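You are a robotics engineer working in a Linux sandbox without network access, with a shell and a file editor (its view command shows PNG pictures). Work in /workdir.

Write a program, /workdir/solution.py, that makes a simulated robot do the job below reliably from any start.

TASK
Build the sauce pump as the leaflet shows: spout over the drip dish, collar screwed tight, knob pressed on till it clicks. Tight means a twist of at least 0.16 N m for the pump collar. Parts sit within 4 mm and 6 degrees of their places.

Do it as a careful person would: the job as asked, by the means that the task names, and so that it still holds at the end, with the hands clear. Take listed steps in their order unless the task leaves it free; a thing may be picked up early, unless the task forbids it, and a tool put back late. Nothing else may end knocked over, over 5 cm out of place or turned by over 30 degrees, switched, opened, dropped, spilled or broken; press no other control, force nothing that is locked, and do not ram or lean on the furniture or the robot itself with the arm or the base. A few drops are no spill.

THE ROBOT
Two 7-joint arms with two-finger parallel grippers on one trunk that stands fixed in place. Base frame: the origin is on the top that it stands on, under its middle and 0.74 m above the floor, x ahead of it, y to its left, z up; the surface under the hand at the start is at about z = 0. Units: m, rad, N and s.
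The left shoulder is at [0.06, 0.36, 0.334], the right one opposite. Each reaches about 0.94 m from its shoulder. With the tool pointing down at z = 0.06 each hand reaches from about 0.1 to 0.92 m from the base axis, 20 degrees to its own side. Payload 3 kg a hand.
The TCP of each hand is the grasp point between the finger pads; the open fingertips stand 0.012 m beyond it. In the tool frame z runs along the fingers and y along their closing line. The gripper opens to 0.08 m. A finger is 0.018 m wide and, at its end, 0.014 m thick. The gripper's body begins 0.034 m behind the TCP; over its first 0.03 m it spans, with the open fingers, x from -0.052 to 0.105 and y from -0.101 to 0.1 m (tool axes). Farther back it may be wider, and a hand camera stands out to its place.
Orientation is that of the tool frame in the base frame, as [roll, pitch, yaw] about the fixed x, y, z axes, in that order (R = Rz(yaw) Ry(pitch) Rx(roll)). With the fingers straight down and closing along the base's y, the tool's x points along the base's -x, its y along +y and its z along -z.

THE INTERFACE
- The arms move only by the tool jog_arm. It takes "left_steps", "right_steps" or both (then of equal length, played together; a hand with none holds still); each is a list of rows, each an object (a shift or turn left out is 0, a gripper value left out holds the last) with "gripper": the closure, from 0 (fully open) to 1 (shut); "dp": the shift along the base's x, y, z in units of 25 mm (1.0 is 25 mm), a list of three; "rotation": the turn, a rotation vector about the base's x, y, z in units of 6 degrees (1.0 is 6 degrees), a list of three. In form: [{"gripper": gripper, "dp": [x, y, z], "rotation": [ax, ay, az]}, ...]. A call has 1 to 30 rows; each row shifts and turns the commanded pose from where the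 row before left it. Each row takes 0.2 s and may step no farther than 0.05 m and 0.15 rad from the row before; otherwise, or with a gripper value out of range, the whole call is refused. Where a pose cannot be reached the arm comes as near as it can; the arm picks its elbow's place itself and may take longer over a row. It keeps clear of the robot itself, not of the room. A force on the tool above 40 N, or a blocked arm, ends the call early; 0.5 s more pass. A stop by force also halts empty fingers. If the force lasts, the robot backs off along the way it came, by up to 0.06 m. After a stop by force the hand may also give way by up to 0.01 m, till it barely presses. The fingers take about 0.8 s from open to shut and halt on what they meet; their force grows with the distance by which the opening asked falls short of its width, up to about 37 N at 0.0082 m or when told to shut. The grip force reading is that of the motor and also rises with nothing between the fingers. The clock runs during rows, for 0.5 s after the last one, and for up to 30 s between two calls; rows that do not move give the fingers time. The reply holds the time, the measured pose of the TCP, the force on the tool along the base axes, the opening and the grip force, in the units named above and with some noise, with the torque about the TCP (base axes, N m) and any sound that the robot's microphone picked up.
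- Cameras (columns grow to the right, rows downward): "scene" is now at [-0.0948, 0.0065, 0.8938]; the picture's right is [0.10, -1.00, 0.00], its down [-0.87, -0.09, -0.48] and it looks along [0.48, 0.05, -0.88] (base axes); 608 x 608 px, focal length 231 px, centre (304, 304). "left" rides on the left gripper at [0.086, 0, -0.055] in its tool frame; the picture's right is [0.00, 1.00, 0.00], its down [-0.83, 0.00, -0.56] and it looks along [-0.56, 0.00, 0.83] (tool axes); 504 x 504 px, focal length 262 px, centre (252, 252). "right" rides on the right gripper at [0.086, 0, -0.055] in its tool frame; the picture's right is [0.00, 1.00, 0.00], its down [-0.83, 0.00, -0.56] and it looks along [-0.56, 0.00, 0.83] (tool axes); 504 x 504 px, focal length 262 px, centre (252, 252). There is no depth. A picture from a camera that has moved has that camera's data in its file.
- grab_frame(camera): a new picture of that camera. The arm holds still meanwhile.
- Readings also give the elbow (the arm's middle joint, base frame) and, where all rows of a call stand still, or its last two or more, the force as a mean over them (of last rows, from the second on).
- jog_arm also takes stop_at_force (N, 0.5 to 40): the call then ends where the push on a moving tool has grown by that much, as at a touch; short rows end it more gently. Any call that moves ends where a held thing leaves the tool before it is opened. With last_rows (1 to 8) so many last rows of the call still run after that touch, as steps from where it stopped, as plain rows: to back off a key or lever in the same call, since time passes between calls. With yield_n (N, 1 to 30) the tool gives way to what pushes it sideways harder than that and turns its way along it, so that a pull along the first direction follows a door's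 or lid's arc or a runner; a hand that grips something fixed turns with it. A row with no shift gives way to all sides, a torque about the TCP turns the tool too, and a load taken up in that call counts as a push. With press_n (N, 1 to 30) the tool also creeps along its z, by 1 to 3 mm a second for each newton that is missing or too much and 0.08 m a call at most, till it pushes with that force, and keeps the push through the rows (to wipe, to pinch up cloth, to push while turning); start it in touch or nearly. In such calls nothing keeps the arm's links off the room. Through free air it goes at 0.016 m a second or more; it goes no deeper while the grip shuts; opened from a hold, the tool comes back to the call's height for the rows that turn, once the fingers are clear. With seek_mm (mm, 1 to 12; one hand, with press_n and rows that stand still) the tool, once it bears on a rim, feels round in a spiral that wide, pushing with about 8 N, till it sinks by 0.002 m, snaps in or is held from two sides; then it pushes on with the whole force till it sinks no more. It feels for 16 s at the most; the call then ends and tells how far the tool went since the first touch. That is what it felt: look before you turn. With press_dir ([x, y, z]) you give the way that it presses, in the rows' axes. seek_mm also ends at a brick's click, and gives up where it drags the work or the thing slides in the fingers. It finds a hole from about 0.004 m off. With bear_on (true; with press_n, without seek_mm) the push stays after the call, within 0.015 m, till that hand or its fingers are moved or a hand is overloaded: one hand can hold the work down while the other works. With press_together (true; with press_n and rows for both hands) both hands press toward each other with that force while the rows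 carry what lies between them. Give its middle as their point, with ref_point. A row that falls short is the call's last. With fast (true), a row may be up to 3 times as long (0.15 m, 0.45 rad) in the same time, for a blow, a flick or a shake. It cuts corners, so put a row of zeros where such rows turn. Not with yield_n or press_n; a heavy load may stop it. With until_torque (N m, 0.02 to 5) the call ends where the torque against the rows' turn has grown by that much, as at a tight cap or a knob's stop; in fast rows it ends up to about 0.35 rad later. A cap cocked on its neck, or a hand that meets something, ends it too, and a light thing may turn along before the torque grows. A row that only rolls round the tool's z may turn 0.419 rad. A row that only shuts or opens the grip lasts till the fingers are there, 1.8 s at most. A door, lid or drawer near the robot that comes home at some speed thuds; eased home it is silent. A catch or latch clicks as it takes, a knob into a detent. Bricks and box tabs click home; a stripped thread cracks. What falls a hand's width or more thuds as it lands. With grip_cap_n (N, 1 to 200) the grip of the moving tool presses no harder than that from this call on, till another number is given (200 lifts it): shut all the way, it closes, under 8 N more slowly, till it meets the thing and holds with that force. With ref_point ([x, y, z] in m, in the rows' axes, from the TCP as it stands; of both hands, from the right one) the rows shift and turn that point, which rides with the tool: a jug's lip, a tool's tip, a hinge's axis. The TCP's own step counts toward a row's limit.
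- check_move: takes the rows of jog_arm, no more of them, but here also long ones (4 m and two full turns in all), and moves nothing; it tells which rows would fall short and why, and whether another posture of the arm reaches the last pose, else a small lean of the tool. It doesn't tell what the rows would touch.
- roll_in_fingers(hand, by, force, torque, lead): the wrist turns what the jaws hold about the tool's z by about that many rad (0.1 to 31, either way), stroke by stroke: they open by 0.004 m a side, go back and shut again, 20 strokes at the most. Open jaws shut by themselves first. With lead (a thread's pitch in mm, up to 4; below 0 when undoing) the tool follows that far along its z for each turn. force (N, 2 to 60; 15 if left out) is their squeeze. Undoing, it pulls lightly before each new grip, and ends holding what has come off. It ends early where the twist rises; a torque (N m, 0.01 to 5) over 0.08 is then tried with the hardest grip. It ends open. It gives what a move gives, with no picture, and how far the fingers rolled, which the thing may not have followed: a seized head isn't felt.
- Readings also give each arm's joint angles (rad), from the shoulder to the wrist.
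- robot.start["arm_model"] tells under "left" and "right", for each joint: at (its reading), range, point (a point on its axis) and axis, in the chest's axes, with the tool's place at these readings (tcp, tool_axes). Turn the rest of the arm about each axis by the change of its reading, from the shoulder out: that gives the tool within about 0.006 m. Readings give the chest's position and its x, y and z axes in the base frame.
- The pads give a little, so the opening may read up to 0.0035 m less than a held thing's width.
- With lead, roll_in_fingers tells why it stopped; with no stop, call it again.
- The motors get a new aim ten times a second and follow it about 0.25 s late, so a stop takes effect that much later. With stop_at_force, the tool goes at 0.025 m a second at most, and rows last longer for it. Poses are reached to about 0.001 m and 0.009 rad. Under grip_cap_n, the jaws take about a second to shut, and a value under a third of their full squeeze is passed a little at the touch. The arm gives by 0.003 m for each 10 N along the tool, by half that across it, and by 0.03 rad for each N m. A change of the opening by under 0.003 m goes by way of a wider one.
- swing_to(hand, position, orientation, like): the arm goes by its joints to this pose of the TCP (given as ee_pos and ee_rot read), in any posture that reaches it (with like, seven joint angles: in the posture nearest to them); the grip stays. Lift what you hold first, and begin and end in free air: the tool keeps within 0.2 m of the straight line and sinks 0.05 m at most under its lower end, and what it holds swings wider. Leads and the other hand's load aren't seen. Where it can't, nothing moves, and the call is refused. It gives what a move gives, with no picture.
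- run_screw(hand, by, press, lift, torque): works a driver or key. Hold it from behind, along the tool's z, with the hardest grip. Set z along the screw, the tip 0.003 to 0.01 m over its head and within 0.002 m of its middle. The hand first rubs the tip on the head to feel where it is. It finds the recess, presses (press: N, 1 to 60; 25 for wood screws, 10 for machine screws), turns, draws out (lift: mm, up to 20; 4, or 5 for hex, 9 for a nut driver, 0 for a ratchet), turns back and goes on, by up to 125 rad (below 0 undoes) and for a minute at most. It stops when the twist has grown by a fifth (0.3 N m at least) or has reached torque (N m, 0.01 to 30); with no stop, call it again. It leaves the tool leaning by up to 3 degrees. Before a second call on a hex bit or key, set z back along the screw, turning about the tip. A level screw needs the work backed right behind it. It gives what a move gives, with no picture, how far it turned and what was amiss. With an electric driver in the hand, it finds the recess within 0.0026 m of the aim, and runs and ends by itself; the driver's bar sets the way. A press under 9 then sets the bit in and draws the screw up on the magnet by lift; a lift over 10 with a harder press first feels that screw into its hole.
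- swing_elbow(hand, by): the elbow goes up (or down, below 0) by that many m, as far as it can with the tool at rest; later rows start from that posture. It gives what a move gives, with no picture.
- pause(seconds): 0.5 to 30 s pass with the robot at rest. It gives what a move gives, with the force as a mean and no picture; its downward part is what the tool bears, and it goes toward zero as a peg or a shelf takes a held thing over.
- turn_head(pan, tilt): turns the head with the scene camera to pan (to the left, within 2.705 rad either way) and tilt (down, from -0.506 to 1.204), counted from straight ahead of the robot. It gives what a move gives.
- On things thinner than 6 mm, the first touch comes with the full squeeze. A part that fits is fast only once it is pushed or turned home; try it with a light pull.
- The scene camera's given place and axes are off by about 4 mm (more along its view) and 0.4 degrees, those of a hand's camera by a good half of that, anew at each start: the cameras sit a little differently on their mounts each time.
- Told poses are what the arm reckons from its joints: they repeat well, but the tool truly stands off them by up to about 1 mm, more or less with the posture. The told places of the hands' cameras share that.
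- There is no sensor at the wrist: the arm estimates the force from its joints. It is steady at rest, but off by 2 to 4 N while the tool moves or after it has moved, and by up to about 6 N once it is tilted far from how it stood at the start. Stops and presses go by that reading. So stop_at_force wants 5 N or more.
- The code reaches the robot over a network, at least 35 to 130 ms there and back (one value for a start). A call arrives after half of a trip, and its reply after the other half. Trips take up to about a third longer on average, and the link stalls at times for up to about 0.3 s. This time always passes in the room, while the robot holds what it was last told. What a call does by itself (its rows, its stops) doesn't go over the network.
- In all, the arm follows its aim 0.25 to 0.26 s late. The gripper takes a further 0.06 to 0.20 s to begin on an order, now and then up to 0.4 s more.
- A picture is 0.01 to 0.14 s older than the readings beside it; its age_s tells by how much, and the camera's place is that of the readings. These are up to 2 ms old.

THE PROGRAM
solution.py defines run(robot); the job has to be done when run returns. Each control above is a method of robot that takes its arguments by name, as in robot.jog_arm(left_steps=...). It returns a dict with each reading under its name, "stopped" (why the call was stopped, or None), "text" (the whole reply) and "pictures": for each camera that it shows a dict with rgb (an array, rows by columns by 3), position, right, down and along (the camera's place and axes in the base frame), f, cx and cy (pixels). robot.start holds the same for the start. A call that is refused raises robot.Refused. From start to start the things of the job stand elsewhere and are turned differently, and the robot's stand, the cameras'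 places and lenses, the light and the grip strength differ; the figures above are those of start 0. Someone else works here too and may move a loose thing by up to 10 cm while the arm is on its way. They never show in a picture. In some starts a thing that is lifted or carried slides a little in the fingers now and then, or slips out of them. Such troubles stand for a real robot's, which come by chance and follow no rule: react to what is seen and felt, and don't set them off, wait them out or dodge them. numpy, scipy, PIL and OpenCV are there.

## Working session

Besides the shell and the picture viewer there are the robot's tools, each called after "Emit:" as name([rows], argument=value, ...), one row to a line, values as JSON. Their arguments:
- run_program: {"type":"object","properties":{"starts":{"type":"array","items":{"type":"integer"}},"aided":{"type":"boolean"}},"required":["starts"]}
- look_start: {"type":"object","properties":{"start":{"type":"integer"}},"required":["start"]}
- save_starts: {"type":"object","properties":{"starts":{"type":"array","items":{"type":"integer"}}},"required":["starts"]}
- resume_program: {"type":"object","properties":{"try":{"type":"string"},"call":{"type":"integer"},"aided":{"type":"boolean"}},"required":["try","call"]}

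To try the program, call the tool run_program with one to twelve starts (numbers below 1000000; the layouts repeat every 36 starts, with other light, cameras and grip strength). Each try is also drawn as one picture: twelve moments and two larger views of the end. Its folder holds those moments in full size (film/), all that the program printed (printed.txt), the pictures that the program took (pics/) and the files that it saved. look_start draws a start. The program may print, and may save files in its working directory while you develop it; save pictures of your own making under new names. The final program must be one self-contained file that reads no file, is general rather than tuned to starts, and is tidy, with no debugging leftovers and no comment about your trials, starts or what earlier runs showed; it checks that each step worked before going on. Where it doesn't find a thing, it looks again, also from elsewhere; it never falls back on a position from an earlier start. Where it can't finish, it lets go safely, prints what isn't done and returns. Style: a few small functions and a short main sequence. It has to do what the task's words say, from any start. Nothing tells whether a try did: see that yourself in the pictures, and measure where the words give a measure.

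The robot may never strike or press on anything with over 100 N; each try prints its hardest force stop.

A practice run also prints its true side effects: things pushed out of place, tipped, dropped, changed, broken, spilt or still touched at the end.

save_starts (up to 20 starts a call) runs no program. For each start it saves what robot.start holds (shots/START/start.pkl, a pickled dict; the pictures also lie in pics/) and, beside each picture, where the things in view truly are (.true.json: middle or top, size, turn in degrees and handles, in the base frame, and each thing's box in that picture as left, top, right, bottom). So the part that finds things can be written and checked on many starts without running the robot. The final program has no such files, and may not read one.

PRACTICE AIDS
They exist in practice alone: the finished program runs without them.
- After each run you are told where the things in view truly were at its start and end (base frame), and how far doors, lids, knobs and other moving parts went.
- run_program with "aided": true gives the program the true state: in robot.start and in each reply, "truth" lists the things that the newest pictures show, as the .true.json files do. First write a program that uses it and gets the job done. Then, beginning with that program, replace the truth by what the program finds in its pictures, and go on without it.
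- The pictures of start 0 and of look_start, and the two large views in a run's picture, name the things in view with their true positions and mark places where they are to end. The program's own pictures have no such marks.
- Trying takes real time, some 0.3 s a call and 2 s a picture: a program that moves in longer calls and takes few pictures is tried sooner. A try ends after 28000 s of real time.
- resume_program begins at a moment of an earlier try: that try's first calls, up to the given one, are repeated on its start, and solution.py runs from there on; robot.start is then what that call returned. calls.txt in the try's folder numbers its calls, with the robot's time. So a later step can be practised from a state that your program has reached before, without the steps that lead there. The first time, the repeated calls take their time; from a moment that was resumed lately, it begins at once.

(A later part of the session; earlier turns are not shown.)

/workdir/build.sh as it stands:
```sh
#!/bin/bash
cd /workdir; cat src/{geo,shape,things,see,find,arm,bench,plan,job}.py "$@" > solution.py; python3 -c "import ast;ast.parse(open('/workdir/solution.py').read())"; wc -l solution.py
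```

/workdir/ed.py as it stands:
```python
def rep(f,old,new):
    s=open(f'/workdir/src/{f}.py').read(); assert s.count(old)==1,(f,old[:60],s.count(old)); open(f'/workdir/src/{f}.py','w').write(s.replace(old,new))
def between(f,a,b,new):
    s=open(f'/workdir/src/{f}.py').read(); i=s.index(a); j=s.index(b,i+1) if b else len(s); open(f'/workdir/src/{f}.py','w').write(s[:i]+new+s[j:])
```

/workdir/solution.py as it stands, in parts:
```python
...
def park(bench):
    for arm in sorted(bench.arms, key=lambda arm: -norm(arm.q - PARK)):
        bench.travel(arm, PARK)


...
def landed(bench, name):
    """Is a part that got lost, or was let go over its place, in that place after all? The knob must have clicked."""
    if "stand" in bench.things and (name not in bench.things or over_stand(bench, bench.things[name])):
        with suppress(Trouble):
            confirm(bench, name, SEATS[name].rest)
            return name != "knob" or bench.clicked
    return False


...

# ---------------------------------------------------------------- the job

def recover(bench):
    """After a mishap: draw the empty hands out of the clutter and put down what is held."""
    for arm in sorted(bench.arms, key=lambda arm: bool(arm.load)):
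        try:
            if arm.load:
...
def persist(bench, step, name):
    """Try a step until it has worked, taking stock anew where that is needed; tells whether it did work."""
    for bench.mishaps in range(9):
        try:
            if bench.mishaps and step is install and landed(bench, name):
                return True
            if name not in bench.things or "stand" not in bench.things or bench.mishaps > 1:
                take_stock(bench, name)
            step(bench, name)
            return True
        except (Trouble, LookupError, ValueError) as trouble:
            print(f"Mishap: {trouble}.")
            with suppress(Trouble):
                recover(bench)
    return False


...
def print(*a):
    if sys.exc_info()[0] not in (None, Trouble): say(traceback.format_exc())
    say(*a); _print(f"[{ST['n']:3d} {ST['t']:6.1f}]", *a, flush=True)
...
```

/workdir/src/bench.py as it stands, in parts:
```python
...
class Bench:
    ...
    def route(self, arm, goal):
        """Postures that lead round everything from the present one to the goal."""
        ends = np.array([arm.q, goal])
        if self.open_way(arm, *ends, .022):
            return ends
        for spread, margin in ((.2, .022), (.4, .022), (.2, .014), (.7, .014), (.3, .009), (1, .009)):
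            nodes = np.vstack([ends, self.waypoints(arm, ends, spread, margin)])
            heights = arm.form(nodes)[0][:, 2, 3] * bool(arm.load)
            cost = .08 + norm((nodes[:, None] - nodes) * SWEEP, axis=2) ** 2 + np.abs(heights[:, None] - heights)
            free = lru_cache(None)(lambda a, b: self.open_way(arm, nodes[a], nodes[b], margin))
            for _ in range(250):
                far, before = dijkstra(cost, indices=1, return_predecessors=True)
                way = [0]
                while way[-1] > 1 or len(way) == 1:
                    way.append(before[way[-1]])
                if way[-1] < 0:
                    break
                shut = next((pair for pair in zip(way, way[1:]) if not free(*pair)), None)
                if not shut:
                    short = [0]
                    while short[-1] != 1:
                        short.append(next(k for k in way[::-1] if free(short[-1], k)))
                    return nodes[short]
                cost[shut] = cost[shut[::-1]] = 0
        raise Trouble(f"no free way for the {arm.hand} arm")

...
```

```bash
cd /workdir && python3 - <<'E'
exec(open('ed.py').read())
rep('job','''        except (Trouble, LookupError, ValueError) as trouble:
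            print(f"Mishap: {trouble}.")
            with suppress(Trouble):
''','''        except FAULTS as trouble:
            print(f"Mishap: {trouble}.")
            with suppress(*FAULTS):
''')
rep('job','''    with suppress(Trouble):
        park(bench)
''','''    with suppress(*FAULTS):
        park(bench)
''')
rep('job','''# ---------------------------------------------------------------- the job

''','''# ---------------------------------------------------------------- the job

FAULTS = (Trouble, LookupError, ValueError)


''')
E
./build.sh; cat > unused.py <<'E'
import ast,re,collections
s=open('solution.py').read(); t=ast.parse(s)
uses=collections.Counter(n.id for n in ast.walk(t) if isinstance(n,ast.Name) and isinstance(n.ctx,ast.Load))
uses+=collections.Counter(n.attr for n in ast.walk(t) if isinstance(n,ast.Attribute) and isinstance(n.ctx,ast.Load))
for n in ast.walk(t):
    if isinstance(n,(ast.FunctionDef,ast.ClassDef)) and not uses[n.name]: print('unused def',n.name)
    if isinstance(n,ast.alias) and not uses[(n.asname or n.name)]: print('unused import',n.name)
    if isinstance(n,ast.Attribute) and isinstance(n.ctx,ast.Store) and not uses[n.attr]: print('unused attr',n.attr)
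    if isinstance(n,ast.FunctionDef):
        loads={x.id for x in ast.walk(n) if isinstance(x,ast.Name) and isinstance(x.ctx,ast.Load)}
        for x in ast.walk(n):
            if isinstance(x,ast.Name) and isinstance(x.ctx,ast.Store) and x.id not in loads and x.id!='_': print('unused local',n.name,x.id)
        for a in n.args.args:
            if a.arg not in loads and a.arg!='self': print('unused arg',n.name,a.arg)
        if n.end_lineno-n.lineno>28: print('long',n.name,n.end_lineno-n.lineno)
for n in t.body:
    if isinstance(n,ast.Assign):
        for x in ast.walk(n):
            if isinstance(x,ast.Name) and isinstance(x.ctx,ast.Store) and not uses[x.id]: print('unused global',x.id)
print('max line',max(map(len,s.splitlines())), 'defs',sum(isinstance(n,ast.FunctionDef) for n in ast.walk(t)))
E
python3 unused.py; cat src/geo.py src/find.py
```

```text
1602 solution.py
unused def run
unused import cKDTree
unused def __init__
unused def __init__
unused def __init__
unused def __init__
unused local route far
max line 138 defs 147
import re
from collections import Counter, namedtuple
from contextlib import suppress
from copy import copy
from functools import lru_cache
from itertools import accumulate

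import cv2
import numpy as np
from numpy.linalg import inv, norm
from scipy.sparse.csgraph import dijkstra
from scipy.spatial import ConvexHull, cKDTree
from scipy.spatial.transform import Rotation

X, Y, Z = np.eye(3)
RANDOM = np.random.default_rng(0)


class Trouble(Exception):
    """A step did not go as it should."""


# ---------------------------------------------------------------- poses

def unit(v):
    return v / (norm(v, axis=-1, keepdims=True) + 1e-12)


def shift(at):
    """4x4 pose, or a stack of them, that only shifts."""
    T = np.tile(np.eye(4), np.shape(at)[:-1] + (1, 1))
    T[..., :3, 3] = at
    return T


def turn(vector):
    """4x4 pose, or a stack of them, that only turns by a rotation vector."""
    T = shift(0 * np.asarray(vector))
    T[..., :3, :3] = Rotation.from_rotvec(np.reshape(vector, (-1, 3))).as_matrix().reshape(T.shape[:-2] + (3, 3))
    return T


def spin(axis, degrees):
    return turn(np.radians(degrees)[..., None] * axis)


def frame(at, axes):
    """Pose from an origin and three nearly square axes."""
    return shift(at) @ turn(Rotation.from_matrix(np.transpose(axes)).as_rotvec())


def carry(T, points):
    """Rows of points moved by one pose, or by each of a stack of poses."""
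    return points @ np.swapaxes(T[..., :3, :3], -1, -2) + T[..., None, :3, 3]


def spot(T, point):
    """One point moved by a pose, or by each of a stack of poses."""
    return T[..., :3, :3] @ point + T[..., :3, 3]


def gap(A, B):
    """Shift and rotation vector, in base axes, that lead from pose A to pose B."""
    R = B[..., :3, :3] @ np.swapaxes(A[..., :3, :3], -1, -2)
    vector = Rotation.from_matrix(R.reshape(-1, 3, 3)).as_rotvec().reshape(R.shape[:-1])
    return np.concatenate([B[..., :3, 3] - A[..., :3, 3], vector], -1)


def heading(T):
    """Turn of a pose's x axis about the upright, in degrees."""
    return np.degrees(np.arctan2(T[1, 0], T[0, 0]))


def nudged(T, step, about=0 * X):
    """Pose T after a shift and a turn in base axes, the turn about one of its own points."""
    hub = spot(T, about)
    return shift(hub + step[..., :3]) @ turn(step[..., 3:]) @ shift(-hub) @ T


DOWN = spin(Y, 180)


# ---------------------------------------------------------------- finding

FLAT, LOOSE = (.02, .02, .0003, .002, .002, .2), (.01, .01, .003, .1, .1, .3)  # how far a pose may be off, in m and rad
SNUG = (.0008, .0008, .0003, .001, .001, .008)
SIGHTS = unit(np.array([ring(np.sqrt(1 - z * z), z, n=233)[89 * i % 233] for i, z in enumerate(np.linspace(-1, 1, 233))]))


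def covered(view, items, margin=0):
    """Mask of the pixels that these shapes cover, grown by a margin."""
    mask = np.zeros(view.rgb.shape[:2], np.uint8)
    for shape, T in items:
        for piece in shape.pieces:
            local = carry(inv(view.T) @ T, piece)
            if (local[:, 2] > .005).sum() > 2:
                cv2.fillConvexPoly(mask, cv2.convexHull(view.project(local[local[:, 2] > .005]).astype(np.int32)), 1)
    return cv2.dilate(mask, np.ones((2 * margin + 1,) * 2)) > 0


def unexplained(view, name, things):
    """Mask of the pixels that show neither the robot nor another thing that is known."""
    known = [(SHAPES[n], T) for n, T in things.items() if n != name and (name in FIXTURES or n not in BENEATH)]
    return ~covered(view, [*view.screens, (TRUNK, np.eye(4)), *known], 1)


@lru_cache(None)
def sketches(shape):
    """For each line of sight, some points of the outline and then a point just beside each along its edge."""
    found = []
    for sight in SIGHTS:
        points, along, length = shape.outline(shape.middle + .35 * sight)
        pick = np.searchsorted(np.cumsum(length), np.linspace(.01, .99, 44) * length.sum())
        found.append(np.vstack([points[pick], points[pick] + .002 * along[pick]]))
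    return np.array(found, np.float32)


def rough_scores(shape, poses, views, fields):
    """For each pose, how well its outline agrees with the spread edges in all views that show it."""
    total, seen = np.zeros((2, len(poses)))
    for view, field in zip(views, fields):
        inside = np.flatnonzero((np.abs(view.pixels(spot(poses, shape.middle)) / view.centre - 1) < 1 + shape.radius).all(1))
        for part in (inside[i:i + 2000] for i in range(0, len(inside), 2000)):
            local = (inv(view.T) @ poses[part]).astype(np.float32)
            sight = (spot(local, shape.middle)[:, None] @ local[:, :3, :3])[:, 0] @ -SIGHTS.T
            uv = view.project(carry(local, sketches(shape)[sight.argmax(1)]))
            found = sample(field, uv[:, :44])
            total[part] += agreement(found, uv[:, 44:] - uv[:, :44]).mean(1)
            seen[part] += found[..., 2].mean(1)
    return total / (seen + .8)


def spread_edges(views, mask, step):
    """Mean edge field of some versions of one view, spread by about a step, with the mask as third layer."""
    fields = [blur(view.edges * mask[..., None], 430 * step) for view in views]
    return np.dstack([np.mean([f / (norm(f, axis=2, keepdims=True) + .0012 / step) for f in fields], 0), mask])


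def floor_height(things, places):
    """Height of the table or board under each place."""
    on = [(np.abs(carry(inv(T), places)[..., :2]) < SHAPES[n].half[:2]).all(-1) for n, T in things.items() if "board" in n]
    return .008 * np.any([np.zeros(places.shape[:-1], bool)] + on, 0)


def air(name, poses, things):
    """How far a part at each pose is above the nearest level, table or board, that lies under it."""
    gaps = SHAPES[name].lowest(poses)[..., None] - floor_height(things, carry(poses, SHAPES[name].corners))
    return np.take_along_axis(gaps, np.abs(gaps).argmin(-1)[..., None], -1)[..., 0]


def resting_poses(name, stencils, masks, things, step):
    """Poses all over the table, in the ways it rests, at which most views show the thing's colour."""
    shape, (_, core, _, attitudes) = SHAPES[name], LOOKS[name]
    table = np.mgrid[-.06:.7:step, -.66:.85:step, 0:1].T
    if name not in FIXTURES:
        table[..., 2] = floor_height(things, table)
    poses, apart = [], [cv2.distanceTransform(np.uint8(s.rgb[..., 0] < 100), cv2.DIST_L2, 3) for s in stencils]
    for roll, pitch, turns in attitudes:
        attitude = spin(X, roll) @ spin(Y, pitch) @ shift(-np.divide(core, 1000))
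        places, votes = table - Z * shape.lowest(attitude), 0
        for view, mask, distance in zip(stencils, masks, apart):
            uv = view.pixels(places)
            votes += (sample(mask, uv) > .9) * np.where(sample(distance, uv) < 1 + 160 * shape.radius, 1, -1)
        poses.append((shift(places[votes > 0])[:, None] @ spin(Z, turns) @ attitude).reshape(-1, 4, 4))
    return np.concatenate(poses)


def varied(shape, poses, score, apart, count):
    """The best few poses that differ from each other, with a leaning toward different ways of resting."""
    marks, score, best = carry(poses, shape.middle + np.diag(shape.half)), score * (score > .05), []
    while len(best) < count and score.any():
        best.append(k := score.argmax())
        score *= (norm(marks - marks[k], axis=2).max(1) > apart) * (1 - .08 * (poses[:, 2, :3] @ poses[k, 2, :3] > .9))
    return poses[best]


def guesses(name, views, things, step):
    """The likeliest few poses of a thing, at first resting flat and then shaken about."""
    shape, stencils, free = SHAPES[name], [view.stencil(LOOKS[name][0]) for view in views], name in PARTS
    masks = [np.float32(unexplained(view, name, things)) for view in views]
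    fields = [spread_edges(pair, m, step) for *pair, m in zip(stencils, telling(name, views), masks)]
    poses = resting_poses(name, stencils, masks, things, step)
    poses = varied(shape, poses, rough_scores(shape, poses, views, fields), 3 * step, 20 if free else 12)
    if not len(poses):
        return poses
    for size in (1, 1, .6, .4, .3):
        steps = RANDOM.normal(0, size, (80, len(poses), 6)) * [step, step, .003 * free, .12 * free, .12 * free, .08]
        tried = np.concatenate([poses[None], nudged(poses, steps, shape.middle)])
        score = rough_scores(shape, tried.reshape(-1, 4, 4), views, fields).reshape(tried.shape[:2])
        score -= 20 * np.maximum(np.abs(air(name, tried, things) - .002) - .003, 0) if free else 0
        poses = tried[score.argmax(0), range(len(poses))]
    return varied(shape, poses, score.max(0), step / 2, 20 if free else 6)


def contrast(name, T, stencils, things):
    """How much of the thing's colour there is inside its outline, and how little just outside."""
    inside, outside = [[100]], [[0] * 20]
    for view in stencils:
        free, (own, rim, halo) = unexplained(view, name, things), (covered(view, [(SHAPES[name], T)], m) for m in (0, 2, 8))
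        inside.append(view.rgb[own & free, 0])
        outside.append(view.rgb[halo & ~rim & free, 0])
    return (np.concatenate(inside).mean() / 200) ** .5 * (1 - np.concatenate(outside).mean() / 250) ** (2 * (name in PARTS))


def glint(T, views, things):
    """How much brighter than its rim the middle of a ball at pose T is, summed over the views that show it."""
    middle, total = spot(T, SHAPES["ball"].middle), 0
    for view in views:
        rings = np.array([middle + ring(r, 0) @ view.T[:3, :3].T for r in (.0008, .002, .0035, .0065)])
        red = sample(np.float32(view.rgb[..., 0]), view.pixels(rings))
        if view.shows(middle[None], placed(things, "ball"))[0]:
            total += np.clip(red[:3].max() / (np.percentile(red[3], 70) + 10) - 1, 0, .6)
    return total


def ridge(view, T, height, radii, share):
    """How much brighter, over that share of its length, the first of some rings round pose T is than the others."""
    uv = view.pixels(carry(T, np.array([ring(r, height) for r in radii]) / 1000))
    tone = sample(np.log(np.float32(view.rgb).mean(2) + 15), uv + np.mgrid[-4:4.1:.5, -4:4.1:.5].T.reshape(-1, 1, 1, 2))
    return np.percentile(tone[:, 0] - tone[:, 1:].max(1), 100 - 100 * share, axis=1).max()


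def telling(name, views):
    """The versions of the views whose edges tell most about the thing."""
    return [view.stencil(LOOKS[name][0]) for view in views] if name == "spring" else views


def placed(things, *but):
    return [(SHAPES[name], T) for name, T in things.items() if name not in but]


def rating(name, T, views, things):
    """How well a thing at pose T explains the pictures' edges and colours."""
    views = [view for view in views if view.shows(carry(T, SHAPES[name].corners)).any()]
    edges = support(SHAPES[name], T, telling(name, views), placed(things, name))
    return edges * contrast(name, T, [view.stencil(LOOKS[name][0]) for view in views], things)


def rested(name, T, things):
    """The pose set down on the table or a board, if it is close to that."""
    shape = SHAPES[name]
    if name not in PARTS or name == "ball":
        T = shift(spot(T, shape.middle)) @ spin(Z, heading(T)) @ shift(-shape.middle)
    height = air(name, T, things) if name in PARTS else T[2, 3]
    return shift(-Z * height) @ T if abs(height) < .005 else T


def search(name, views, things):
    """Poses at which the thing may be, the likeliest first."""
    shape, step, found = SHAPES[name], np.clip(SHAPES[name].radius / 13, .004, .016), []
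    for T in guesses(name, views, things, step):
        near = [view for view in views if view.shows(carry(T, shape.corners)).any()]
        T = fit(shape, T, telling(name, near), placed(things, name), LOOSE if name in PARTS else FLAT, 2 + 300 * step)
        score = rating(name, T, near, things) * (glint(T, near, things) if name == "ball" else 1)
        sunk = max(0, -air(name, T, things) - .003) * (name in PARTS)
        buried = name in PARTS and any(shape.room(T[None], *thing) < -.005 for thing in placed(things, name, *BENEATH))
        if score > LOOKS[name][2] and not buried:
            extent = matched(shape, T, near, placed(things, name))[1] ** (.25 * (name == "jar"))
            found.append((score * extent * (1 - .3 / len(near) - 40 * sunk), rested(name, T, things)))
    return [T for _, T in sorted(found, key=lambda f: -f[0])]


def wire_scores(poses, view, edges):
    """For each pose of the spring, how well the edges run along its wire, and not beside it."""
    local = carry(np.float32(inv(view.T) @ poses), np.float32(WIRE))
    uv = view.project(local)
    way = np.gradient(uv, axis=1)
    across, length = unit(way)[..., ::-1] * [1, -1] * view.f * .0012 / local[..., 2:], norm(way, axis=-1)
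    found = sum(k * sample(edges, uv + s * across) for s, k in ((-1.8, -.3), (-.9, .4), (0, .2), (.9, .4), (1.8, -.3)))
    return (agreement(found, way) * length).sum(1) / length.sum(1)


def trace_spring(view, posed, steps):
    """Shake steps from the spring's supposed pose, and its turn about itself, until its wire fits the picture best."""
    edges = blur(view.edges, .7)
    merit = lambda s: wire_scores(posed(s[:, :6]) @ spin(Z, 90 * s[:, 6]), view, edges) - .004 * (s[:, :6] ** 2).sum(1)
    steps = np.column_stack([steps, RANDOM.uniform(0, 4, len(steps))])
    steps = steps[np.argsort(-merit(steps))[:50]]
    for size in np.geomspace(.3, .04, 16):
        tried = steps + RANDOM.normal(0, size, (40, *steps.shape)) * np.linspace(0, 1.5, 40)[:, None, None]
        score = merit(tried.reshape(-1, 7)).reshape(40, -1)
        steps = tried[score.argmax(0), range(len(steps))][np.argsort(-score.max(0))[:3 + len(steps) * 3 // 4]]
    return posed(steps[0, :6])


def unspun(name, P, T):
    """Pose P of a round thing, turned about itself to be most like pose T."""
    R = inv(P) @ T
    if name == "ball":
        return shift(spot(P, SHAPES[name].middle) - spot(T, SHAPES[name].middle)) @ T
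    return P @ turn(Z * np.arctan2(R[1, 0] - R[0, 1], R[0, 0] + R[1, 1])) if name in PARTS[2:] else P


def refit(name, T, views, things, tight, loose, axes=np.eye(4), hub=None):
    """Fit a thing that should be at pose T; a pose farther off is taken only where it fits clearly better."""
    shape, others = SHAPES[name], placed(things, name)
    hub = shape.middle if hub is None else hub
    scale = np.kron(np.eye(2), axes[:3, :3]) * loose
    posed = lambda steps: nudged(T, steps @ scale.T, hub)
    steps = RANDOM.normal(0, 1, (4000, 6)) * RANDOM.uniform(.2, 2, (4000, 1))
    if name == "spring":
        return unspun(name, trace_spring(views[-1], posed, steps), T)
    fields = [spread_edges([view], np.float32(~covered(view, view.screens, 1)), .006) for view in views]
    starts = posed(steps[np.argsort(-rough_scores(shape, posed(steps), views, fields))[:6]])
    fits = [fit(shape, T, views, others, tight, 5, axes, hub)]
    fits += [fit(shape, T, views, others, loose, 5, axes, hub, P) for P in (T, *starts)]
    good, size = np.array([matched(shape, P, views, others) for P in fits]).T
    doubt = 6 * ((gap(T @ shift(hub), np.array(fits) @ shift(hub)) @ inv(scale).T) ** 2).sum(1)
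    return unspun(name, fits[np.argmax(good - .5 * size - doubt + (.04 * size + 15) * (np.arange(len(fits)) == 0))], T)


def calibrate(arms, views, things):
    """Fit the cameras' mounts to the open finger pads and, together with their places, to the big flat things."""
    names, bare = [name for name in FIXTURES if name in things], [copy(view) for view in views]
    for view in bare:
        view.screens = []
    for reach in (7, 5, 3, 2, 2, 1.5, 1, 1):
        H = np.diag(np.r_[np.tile([.002] * 3 + [.004] * 3, 2), np.tile([.05, .05, .0002, .001, .001, .5], len(names))] ** -2.)
        g = H[:, :12] @ np.concatenate([gap(arm.mount, np.eye(4)) for arm in arms])
        sightings = [(view, None, view.offsets(PADS, view.tool, [], reach)) for view in bare]
        sightings += [(view, name, view.offsets(SHAPES[name], things[name], placed(things, name), min(reach, 3)))
                      for view in views for name in names]
        for view, name, (points, offset, weight, slope) in sightings:
            J = np.zeros((len(points), len(H) // 6, 6))
            J[:, arms.index(view.arm)] = -lever(points, slope, view.T[:3, 3]) @ np.kron(np.eye(2), view.T[:3, :3])
            if name:
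                J[:, 2 + names.index(name)] = lever(points, slope, things[name][:3, 3])
            J = J.reshape(len(points), len(H))
            H, g = H + (J.T * weight) @ J, g + (J.T * weight) @ offset
        steps = np.linalg.solve(H, g).reshape(-1, 6)
        for arm, step in zip(arms, steps):
            arm.mount = nudged(arm.mount, step)
        for name, step in zip(names, steps[2:]):
            things[name] = nudged(things[name], step * [1, 1, 0, 0, 0, 1])
```

```bash
cd /workdir && sed -i 's/from scipy.spatial import ConvexHull, cKDTree/from scipy.spatial import ConvexHull/' src/geo.py && python3 - <<'E'
exec(open('ed.py').read())
rep('bench','far, before = dijkstra','_, before = dijkstra')
E
grep -l -E "slipped|left the tool" runs/*/full.txt | while read f; do awk -v f=$(basename $(dirname $f)) '/=====/{part=$NF} /left the tool|slipped/{ if (part!=last || $0 ~ /left the tool/ && $0 !~ /Mishap/) {print f, part, "|", prev; last=part} } /swing_to|jog_arm/{prev=$0; sub(/.*\] +[LR] /,"",prev); prev=substr(prev,1,95)}' $f; done | sed -e 's/  */ /g' | cut -c1-150; ls runs/*/full.txt | wc -l
```

```text
022_start2 collar | jog_arm 1 [0 0 0] 1.0 -> [394.3 -86.5 27. ] w45.4 F [-0.6 -0.8 0.4] 
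022_start2 collar | jog_arm 4 [ 0. 0. 60.] {'stop_at_force': 25} -> [394.4 -86.3 63.9] w0.0 F [-0.8 -0.2 0.2] s
023_start2 knob | jog_arm 4 [ 0. 0. 60.] {'stop_at_force': 25} -> [ 323.1 -220.1 86.8] w37.0 F [-2.5 -0.3 -0.
027_start2 jar | jog_arm 4 [ 0. 0. 60.] {'stop_at_force': 25} -> [440.1 370.6 174.1] w57.6 F [-1.4 -0.4 -1.7] 
027_start2 body | jog_arm 4 [ 0. 0. 60.] {'stop_at_force': 25} -> [246.5 250.3 95.1] w33.8 F [ 0.8 0.5 -3.9] 
027_start45 body | jog_arm 1 [0 0 0] 1.0 -> [242.8 129.6 37.6] w33.5 F [ 0.9 0.7 -1.4] 
027_start45 spring | jog_arm 1 [0 0 0] 1.0 -> [ 214.9 -261.7 67.5] w24.8 F [-1.6 0.3 0.7] 
028_start92 spring | jog_arm 1 [0 0 0] 1.0 -> [158.4 -74.1 21.6] w24.4 F [0.5 0.1 1. ] 
028_start94 knob | jog_arm 4 [ 0. 0. 60.] {'stop_at_force': 25} -> [ 46.8 -79.4 84.9] w36.9 F [-1.5 0. -1.3] 
034_start119 jar | jog_arm 1 [0 0 0] 1.0 -> [311.3 464.6 114.4] w57.8 F [ 0.2 1.3 -1.1] 
034_start119 jar | jog_arm 1 [0 0 0] 1.0 -> [301.8 523.2 112. ] w57.5 F [-1.3 1. -0.1] 
034_start127 jar | jog_arm 1 [0 0 0] 1.0 -> [367.1 473.6 114.5] w57.6 F [ 2.2 1.1 -0.8] 
034_start127 jar | swing_to -> [424.5 492.9 235.5] w57.6 F [-0.1 1.5 -1.1] 
037_start129 jar | jog_arm 4 [ 0. 0. 60.] {'stop_at_force': 25} -> [348.7 314.8 172.8] w57.6 F [ 0.4 -2.3 -2.9] 
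037_start129 jar | jog_arm 1 [0 0 0] 1.0 -> [364. 314.9 112.5] w57.6 F [ 1.1 -2.7 -0.2] 
037_start129 jar | jog_arm 1 [0 0 0] 1.0 -> [375. 323.6 112.2] w57.6 F [ 1.7 -2.1 0.6] 
037_start129 body | jog_arm 1 [0 0 0] 1.0 -> [415. 102.3 35.5] w33.6 F [ 0.4 -1.1 0.6] 
041_start125 spring | jog_arm 1 [0 0 0] 1.0 -> [ 292.1 -307.5 67.1] w25.2 F [-2. 1.4 0.8] 
045_start179 jar | jog_arm 1 [1.8 0.2 0. ] {'stop_at_force': 15} -> [215.7 -5.5 212.6] w57.8 F [ 0.5 -1.7 -1.6] 
048_start1108 jar | jog_arm 1 [0 0 0] 1.0 -> [324.2 282.7 113.2] w57.6 F [-1.5 0.8 1.8] 
048_start1108 body | jog_arm 1 [0 0 0] 1.0 -> [403.6 112.6 36.8] w33.7 F [-2.6 0.4 2.2] 
64
```

```bash
cd /workdir && ./build.sh && python3 unused.py && (python3 ev2.py 9 > o1.txt 2>&1 & python3 ev2.py 22 > o2.txt 2>&1; wait); cat o1.txt o2.txt; python3 -c "
import random; r=random.Random(20241224); s=[r.randrange(2000,999999) for _ in range(30)]; print(s); print([x%36 for x in s])"
```

```text
1602 solution.py
unused def run
unused def __init__
unused def __init__
unused def __init__
unused def __init__
max line 138 defs 147
9 12s ja:r12 c1.6>0+0.6 s4 | bo:r21 c1.0 PASS z84 th105 lean0 l0 c0.5>0+0.7 s7 | ba:l0 c0.8>0+0.3 s7 | sp:l15 c0.7>-15+0.4 s2 | pl:l15 c0.6>-15+0.4 s2 | co:l0 c0.6>0+0.3 s2 | kn:r30 c1.2 PASS z-7 th150 lean25 l25 c1.1>0+0.3 s9
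MB 190
22 15s ja:r15 c2.3>-15+0.4 s5 | bo:r15 c0.7>-15+0.4 s3 | ba:r15 c1.2>15+0.3 s3 | sp:l32 c1.0>-30+0.5 s5 | pl:l0 c0.5>0+0.7 s2 | co:r15 c0.7>0+0.3 s6 | kn:l32 c1.1>-30+0.5 s7
MB 206
[824086, 659433, 978789, 576863, 230081, 905115, 804720, 752412, 633414, 402927, 347448, 782500, 258690, 133113, 479608, 531306, 874089, 889810, 699106, 826658, 151389, 463469, 357460, 849056, 635137, 22520, 105602, 177960, 482131, 686757]
[10, 21, 21, 35, 5, 3, 12, 12, 30, 15, 12, 4, 30, 21, 16, 18, 9, 34, 22, 26, 9, 5, 16, 32, 25, 20, 14, 12, 19, 21]
```

Emit:
run_program(starts=[824086,659433,978789,230081,905115,804720,752412,633414])

```text
start 824086: the program ran to its end; ended at 558 s after 336 calls; force stops 0; side effects: none; picture: runs/049_start824086/film.png
truly, at the start (base frame, m): pump stand middle [0.201, 0.022, 0.05], turned 101.0 degrees; sauce jar middle [0.237, 0.36, 0.064], turned 65.0 degrees; pump body middle [0.261, 0.19, 0.078], turned -90.0 degrees; pump spring middle [0.401, -0.369, 0.012], turned -171.0 degrees; pump plunger middle [0.298, -0.316, 0.06], turned 72.0 degrees; pump collar middle [0.36, -0.036, 0.009], turned 6.0 degrees; pump knob middle [0.382, -0.103, 0.016], turned 139.0 degrees; pump leaflet middle [0.557, -0.044, 0.133], turned -93.0 degrees; pump parts board middle [0.282, -0.22, 0.014], turned -90.0 degrees; press base middle [0.382, -0.54, 0.051], turned -90.0 degrees; pump jar board middle [0.282, 0.24, 0.024], turned -90.0 degrees
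truly, at the end (base frame, m): pump stand middle [0.201, 0.022, 0.05], turned 101.0 degrees; sauce jar middle [0.172, 0.017, 0.073], turned 100.0 degrees; pump body middle [0.193, 0.021, 0.097], turned 101.0 degrees; pump plunger middle [0.172, 0.017, 0.162], turned 17.0 degrees; pump collar middle [0.172, 0.017, 0.163], turned -5.0 degrees; pump knob middle [0.172, 0.017, 0.217], turned -108.0 degrees

start 659433: the program ran to its end; ended at 533 s after 307 calls; force stops 0; side effects: none; picture: runs/049_start659433/film.png
truly, at the start (base frame, m): pump stand middle [0.362, -0.035, 0.05], turned 85.0 degrees; sauce jar middle [0.349, 0.31, 0.064], turned 51.0 degrees; pump body middle [0.401, 0.125, 0.031], turned -113.0 degrees; pump spring middle [0.413, -0.425, 0.012], turned -180.0 degrees; pump plunger middle [0.404, -0.176, 0.06], turned 78.0 degrees; pump collar middle [0.424, -0.254, 0.017], turned 79.0 degrees; pump knob middle [0.486, -0.322, 0.015], turned 16.0 degrees; pump leaflet middle [0.611, 0.006, 0.133], turned -92.0 degrees; pump parts board middle [0.332, -0.27, 0.014], turned -90.0 degrees; pump jar board middle [0.332, 0.19, 0.024], turned -90.0 degrees; press base middle [0.432, -0.59, 0.051], turned -90.0 degrees
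truly, at the end (base frame, m): pump stand middle [0.362, -0.035, 0.05], turned 85.0 degrees; sauce jar middle [0.333, -0.032, 0.073], turned 84.0 degrees; pump body middle [0.354, -0.034, 0.097], turned 84.0 degrees; pump plunger middle [0.333, -0.033, 0.162], turned 42.0 degrees; pump collar middle [0.333, -0.032, 0.163], turned 60.0 degrees; pump knob middle [0.333, -0.033, 0.217], turned 51.0 degrees

start 978789: the program ran to its end; ended at 544 s after 306 calls; force stops 0; side effects: none; picture: runs/049_start978789/film.png
truly, at the start (base frame, m): pump stand middle [0.362, -0.035, 0.05], turned 85.0 degrees; sauce jar middle [0.349, 0.31, 0.064], turned 51.0 degrees; pump body middle [0.401, 0.125, 0.031], turned -113.0 degrees; pump spring middle [0.413, -0.425, 0.012], turned -180.0 degrees; pump plunger middle [0.404, -0.176, 0.06], turned 78.0 degrees; pump collar middle [0.424, -0.254, 0.017], turned 79.0 degrees; pump knob middle [0.486, -0.322, 0.015], turned 16.0 degrees; pump leaflet middle [0.611, 0.006, 0.133], turned -92.0 degrees; press base middle [0.432, -0.59, 0.051], turned -90.0 degrees; pump parts board middle [0.332, -0.27, 0.014], turned -90.0 degrees; pump jar board middle [0.332, 0.19, 0.024], turned -90.0 degrees
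truly, at the end (base frame, m): pump stand middle [0.362, -0.035, 0.05], turned 85.0 degrees; sauce jar middle [0.333, -0.032, 0.073], turned 84.0 degrees; pump body middle [0.353, -0.035, 0.097], turned 84.0 degrees; pump plunger middle [0.332, -0.032, 0.162], turned 65.0 degrees; pump collar middle [0.333, -0.033, 0.163], turned 40.0 degrees; pump knob middle [0.332, -0.032, 0.217], turned 54.0 degrees

start 230081: the program ran to its end; ended at 541 s after 309 calls; force stops 0; side effects: none; picture: runs/049_start230081/film.png
truly, at the start (base frame, m): pump stand middle [0.311, 0.071, 0.05], turned 79.0 degrees; sauce jar middle [0.232, 0.366, 0.066], turned 164.0 degrees; pump body middle [0.261, 0.24, 0.078], turned -90.0 degrees; pump spring middle [0.426, -0.249, 0.038], turned -51.0 degrees; pump plunger middle [0.158, -0.23, 0.052], turned 63.0 degrees; pump collar middle [0.177, -0.145, 0.016], turned -99.0 degrees; pump knob middle [0.346, -0.304, 0.015], turned 18.0 degrees; pump leaflet middle [0.555, 0.074, 0.133], turned -90.0 degrees; pump jar board middle [0.282, 0.29, 0.024], turned -90.0 degrees; press base middle [0.382, -0.49, 0.051], turned -90.0 degrees
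truly, at the end (base frame, m): pump stand middle [0.311, 0.071, 0.05], turned 79.0 degrees; sauce jar middle [0.281, 0.077, 0.073], turned 79.0 degrees; pump body middle [0.301, 0.073, 0.097], turned 80.0 degrees; pump plunger middle [0.281, 0.077, 0.162], turned 14.0 degrees; pump collar middle [0.281, 0.077, 0.163], turned -151.0 degrees; pump knob middle [0.281, 0.077, 0.217], turned 63.0 degrees

start 905115: the program ran to its end; ended at 530 s after 303 calls; force stops 0; side effects: none; picture: runs/049_start905115/film.png
truly, at the start (base frame, m): pump stand middle [0.242, 0.005, 0.05], turned -105.0 degrees; sauce jar middle [0.234, 0.213, 0.066], turned 167.0 degrees; pump body middle [0.429, 0.086, 0.025], turned 171.0 degrees; pump spring middle [0.414, -0.049, 0.038], turned -134.0 degrees; pump plunger middle [0.345, -0.227, 0.06], turned -99.0 degrees; pump collar middle [0.167, -0.167, 0.009], turned 76.0 degrees; pump knob middle [0.421, -0.139, 0.023], turned 25.0 degrees; pump leaflet middle [0.592, 0.01, 0.133], turned -90.0 degrees; pump jar board middle [0.332, 0.24, 0.024], turned -90.0 degrees; pump parts board middle [0.342, -0.225, 0.014], turned -92.0 degrees
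truly, at the end (base frame, m): pump stand middle [0.242, 0.005, 0.05], turned -105.0 degrees; sauce jar middle [0.272, -0.003, 0.073], turned 74.0 degrees; pump body middle [0.251, 0.002, 0.097], turned -105.0 degrees; pump plunger middle [0.272, -0.003, 0.162], turned -133.0 degrees; pump collar middle [0.271, -0.003, 0.163], turned -106.0 degrees; pump knob middle [0.272, -0.003, 0.217], turned -9.0 degrees

start 804720: the program ran to its end; ended at 600 s after 366 calls; force stops 0; side effects: none; picture: runs/049_start804720/film.png
truly, at the start (base frame, m): pump stand middle [0.249, 0.077, 0.05], turned 88.0 degrees; sauce jar middle [0.203, 0.428, 0.066], turned 167.0 degrees; pump body middle [0.371, 0.228, 0.031], turned 133.0 degrees; pump spring middle [0.317, -0.273, 0.038], turned 77.0 degrees; pump plunger middle [0.425, -0.177, 0.052], turned -29.0 degrees; pump collar middle [0.165, -0.075, 0.014], turned -94.0 degrees; pump knob middle [0.289, -0.13, 0.023], turned -178.0 degrees; pump leaflet middle [0.548, 0.096, 0.133], turned -91.0 degrees; press base middle [0.382, -0.44, 0.051], turned -90.0 degrees; pump parts board middle [0.282, -0.12, 0.014], turned -90.0 degrees
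truly, at the end (base frame, m): pump stand middle [0.249, 0.077, 0.05], turned 88.0 degrees; sauce jar middle [0.22, 0.078, 0.073], turned 89.0 degrees; pump body middle [0.241, 0.078, 0.097], turned 89.0 degrees; pump plunger middle [0.22, 0.078, 0.162], turned -32.0 degrees; pump collar middle [0.22, 0.078, 0.163], turned -67.0 degrees; pump knob middle [0.22, 0.078, 0.217], turned -173.0 degrees
Mishap: the collar isn't where it was.

start 752412: the program ran to its end; ended at 563 s after 359 calls; force stops 0; side effects: none; picture: runs/049_start752412/film.png
truly, at the start (base frame, m): pump stand middle [0.249, 0.077, 0.05], turned 88.0 degrees; sauce jar middle [0.203, 0.428, 0.066], turned 167.0 degrees; pump body middle [0.371, 0.228, 0.031], turned 133.0 degrees; pump spring middle [0.317, -0.273, 0.038], turned 77.0 degrees; pump plunger middle [0.425, -0.177, 0.052], turned -29.0 degrees; pump collar middle [0.165, -0.075, 0.014], turned -94.0 degrees; pump knob middle [0.289, -0.13, 0.023], turned -178.0 degrees; pump leaflet middle [0.548, 0.096, 0.133], turned -91.0 degrees; press base middle [0.382, -0.44, 0.051], turned -90.0 degrees; pump jar board middle [0.282, 0.34, 0.024], turned -90.0 degrees
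truly, at the end (base frame, m): pump stand middle [0.249, 0.077, 0.05], turned 88.0 degrees; sauce jar middle [0.219, 0.078, 0.073], turned 87.0 degrees; pump body middle [0.24, 0.077, 0.097], turned 88.0 degrees; pump plunger middle [0.219, 0.078, 0.162], turned -40.0 degrees; pump collar middle [0.219, 0.078, 0.163], turned -63.0 degrees; pump knob middle [0.219, 0.078, 0.217], turned -177.0 degrees

start 633414: the program ran to its end; ended at 568 s after 339 calls; force stops 0; side effects: none; picture: runs/049_start633414/film.png
truly, at the start (base frame, m): pump stand middle [0.32, 0.066, 0.05], turned -84.0 degrees; sauce jar middle [0.271, 0.486, 0.031], turned -94.0 degrees; pump body middle [0.412, 0.366, 0.028], turned 73.0 degrees; valve ball middle [0.457, -0.004, 0.008], turned 122.0 degrees; pump spring middle [0.398, -0.018, 0.022], turned -98.0 degrees; pump plunger middle [0.235, -0.353, 0.01], turned 6.0 degrees; pump collar middle [0.303, -0.061, 0.016], turned 102.0 degrees; pump knob middle [0.28, -0.211, 0.023], turned -131.0 degrees; pump leaflet middle [0.605, 0.029, 0.133], turned -94.0 degrees; pump parts board middle [0.332, -0.17, 0.014], turned -90.0 degrees; pump jar board middle [0.332, 0.29, 0.024], turned -90.0 degrees; press base middle [0.432, -0.49, 0.051], turned -90.0 degrees
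truly, at the end (base frame, m): pump stand middle [0.32, 0.066, 0.05], turned -84.0 degrees; sauce jar middle [0.35, 0.07, 0.073], turned 97.0 degrees; pump body middle [0.329, 0.067, 0.097], turned -82.0 degrees; pump plunger middle [0.35, 0.069, 0.162], turned -153.0 degrees; pump collar middle [0.349, 0.07, 0.163], turned 162.0 degrees; pump knob middle [0.35, 0.069, 0.217], turned -70.0 degrees
```

```bash
cd /workdir && cp solution.py good_049.py && rm -rf src_049 && cp -r src src_049; ls runs/049_start824086/pics | head -5; cat runs/049_start824086/pics/$(ls runs/049_start824086/pics | grep json | sed -n 5p); cat > bore.py <<'E'
import sys,glob,json,cv2,numpy as np,os
rows=[]
for d in sorted(glob.glob(f'runs/{sys.argv[1]}_start*')):
    tiles=[]
    for j in sorted(glob.glob(d+'/pics/*.json'),key=lambda p:int(os.path.basename(p).split('_')[0])):
        c=json.load(open(j)); 
        if 'position' not in c: continue
        p=np.array(c['position']); a=np.array(c['along'])
        if abs(p[2]-.297)<.003 and -a[2]>.7:
            t=np.array([0,0,-1.]); u=c['cx']+c['f']*(t@c['right'])/(t@a); v=c['cy']+c['f']*(t@c['down'])/(t@a)
            im=cv2.imread(j[:-5]+'.png'); tiles.append(cv2.resize(cv2.getRectSubPix(im,(90,90),(u,v)),(180,180),interpolation=cv2.INTER_CUBIC))
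    tiles=(tiles[:1]+tiles[-1:]+[np.zeros((180,180,3),np.uint8)]*2)[:2]; r=np.vstack(tiles); cv2.putText(r,d.split('start')[1],(2,14),0,.5,(0,255,255)); rows.append(r)
cv2.imwrite('v/a.png',np.hstack(rows))
E
rm -f v/a.png; python3 bore.py 049
```

```text
000_left.json
000_left.png
000_right.json
000_right.png
000_scene.json
{"position": [0.3302, -0.0786, 0.3407], "right": [-0.9849, 0.1729, 0.0005], "down": [0.1581, 0.8992, 0.408], "along": [0.0701, 0.4019, -0.9129], "f": 261.6, "cx": 252.0, "cy": 252.0, "age_s": 0.03}
```

View /workdir/v/a.png

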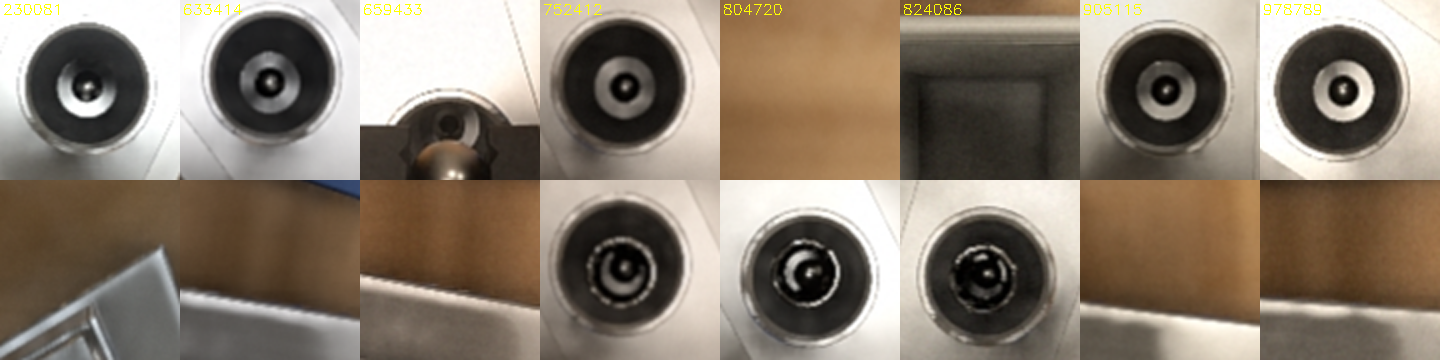

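```bash
cd /workdir && python3 - <<'E'
s=open('bore.py').read()
s=s.replace("tiles.append(cv2.resize(cv2.getRectSubPix(im,(90,90),(u,v)),(180,180),interpolation=cv2.INTER_CUBIC))","tiles.append((p,cv2.resize(cv2.getRectSubPix(im,(90,90),(u,v)),(180,180),interpolation=cv2.INTER_CUBIC)))")
s=s.replace("    tiles=(tiles[:1]","    tiles=[t for p,t in tiles if sum(np.linalg.norm(p-q)<.003 for q,_ in tiles)>1 and t[60:120,60:120].mean()<120 and t[70:110,35:50].mean()<70]\n    tiles=(tiles[:1]")
open('bore.py','w').write(s)
E
rm -f v/a.png; python3 bore.py 049
```

```text
(no output)
```

View /workdir/v/a.png

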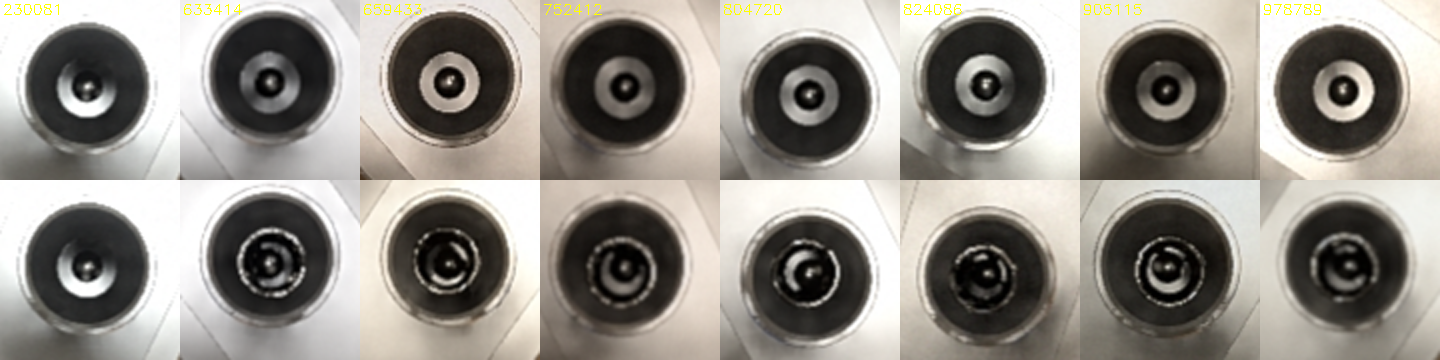

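```bash
cd /workdir && cat > bore.py <<'E'
import sys,glob,json,cv2,numpy as np,os
rows=[]
for d in sorted(glob.glob(f'runs/{sys.argv[1]}_start{sys.argv[2] if sys.argv[2:] else ""}*')):
    tiles=[]
    for j in sorted(glob.glob(d+'/pics/*.json'),key=lambda p:int(os.path.basename(p).split('_')[0])):
        c=json.load(open(j))
        if 'position' not in c: continue
        p=np.array(c['position']); a=np.array(c['along'])
        if abs(p[2]-.297)<.003 and -a[2]>.7:
            t=np.array([0,0,-1.]); u=c['cx']+c['f']*(t@c['right'])/(t@a); v=c['cy']+c['f']*(t@c['down'])/(t@a)
            im=cv2.imread(j[:-5]+'.png'); tiles.append((p,cv2.resize(cv2.getRectSubPix(im,(90,90),(u,v)),(130,130),interpolation=cv2.INTER_CUBIC)))
    tiles=[t for p,t in tiles if sum(np.linalg.norm(p-q)<.004 for q,_ in tiles)>1 and t[40:90,40:90].mean()<.65*t[[0,-1]].mean() and t[[0,-1]].mean()>110]
    tiles=(tiles[-3:]+[np.zeros((130,130,3),np.uint8)]*3)[:3]; r=np.vstack(tiles); cv2.putText(r,d.split('start')[1],(2,14),0,.5,(0,0,255)); rows.append(r)
cv2.imwrite('v/a.png',np.hstack(rows))
E
rm -f v/a.png; python3 bore.py 049; cmp solution.py good_049.py
```

```text
(no output)
```

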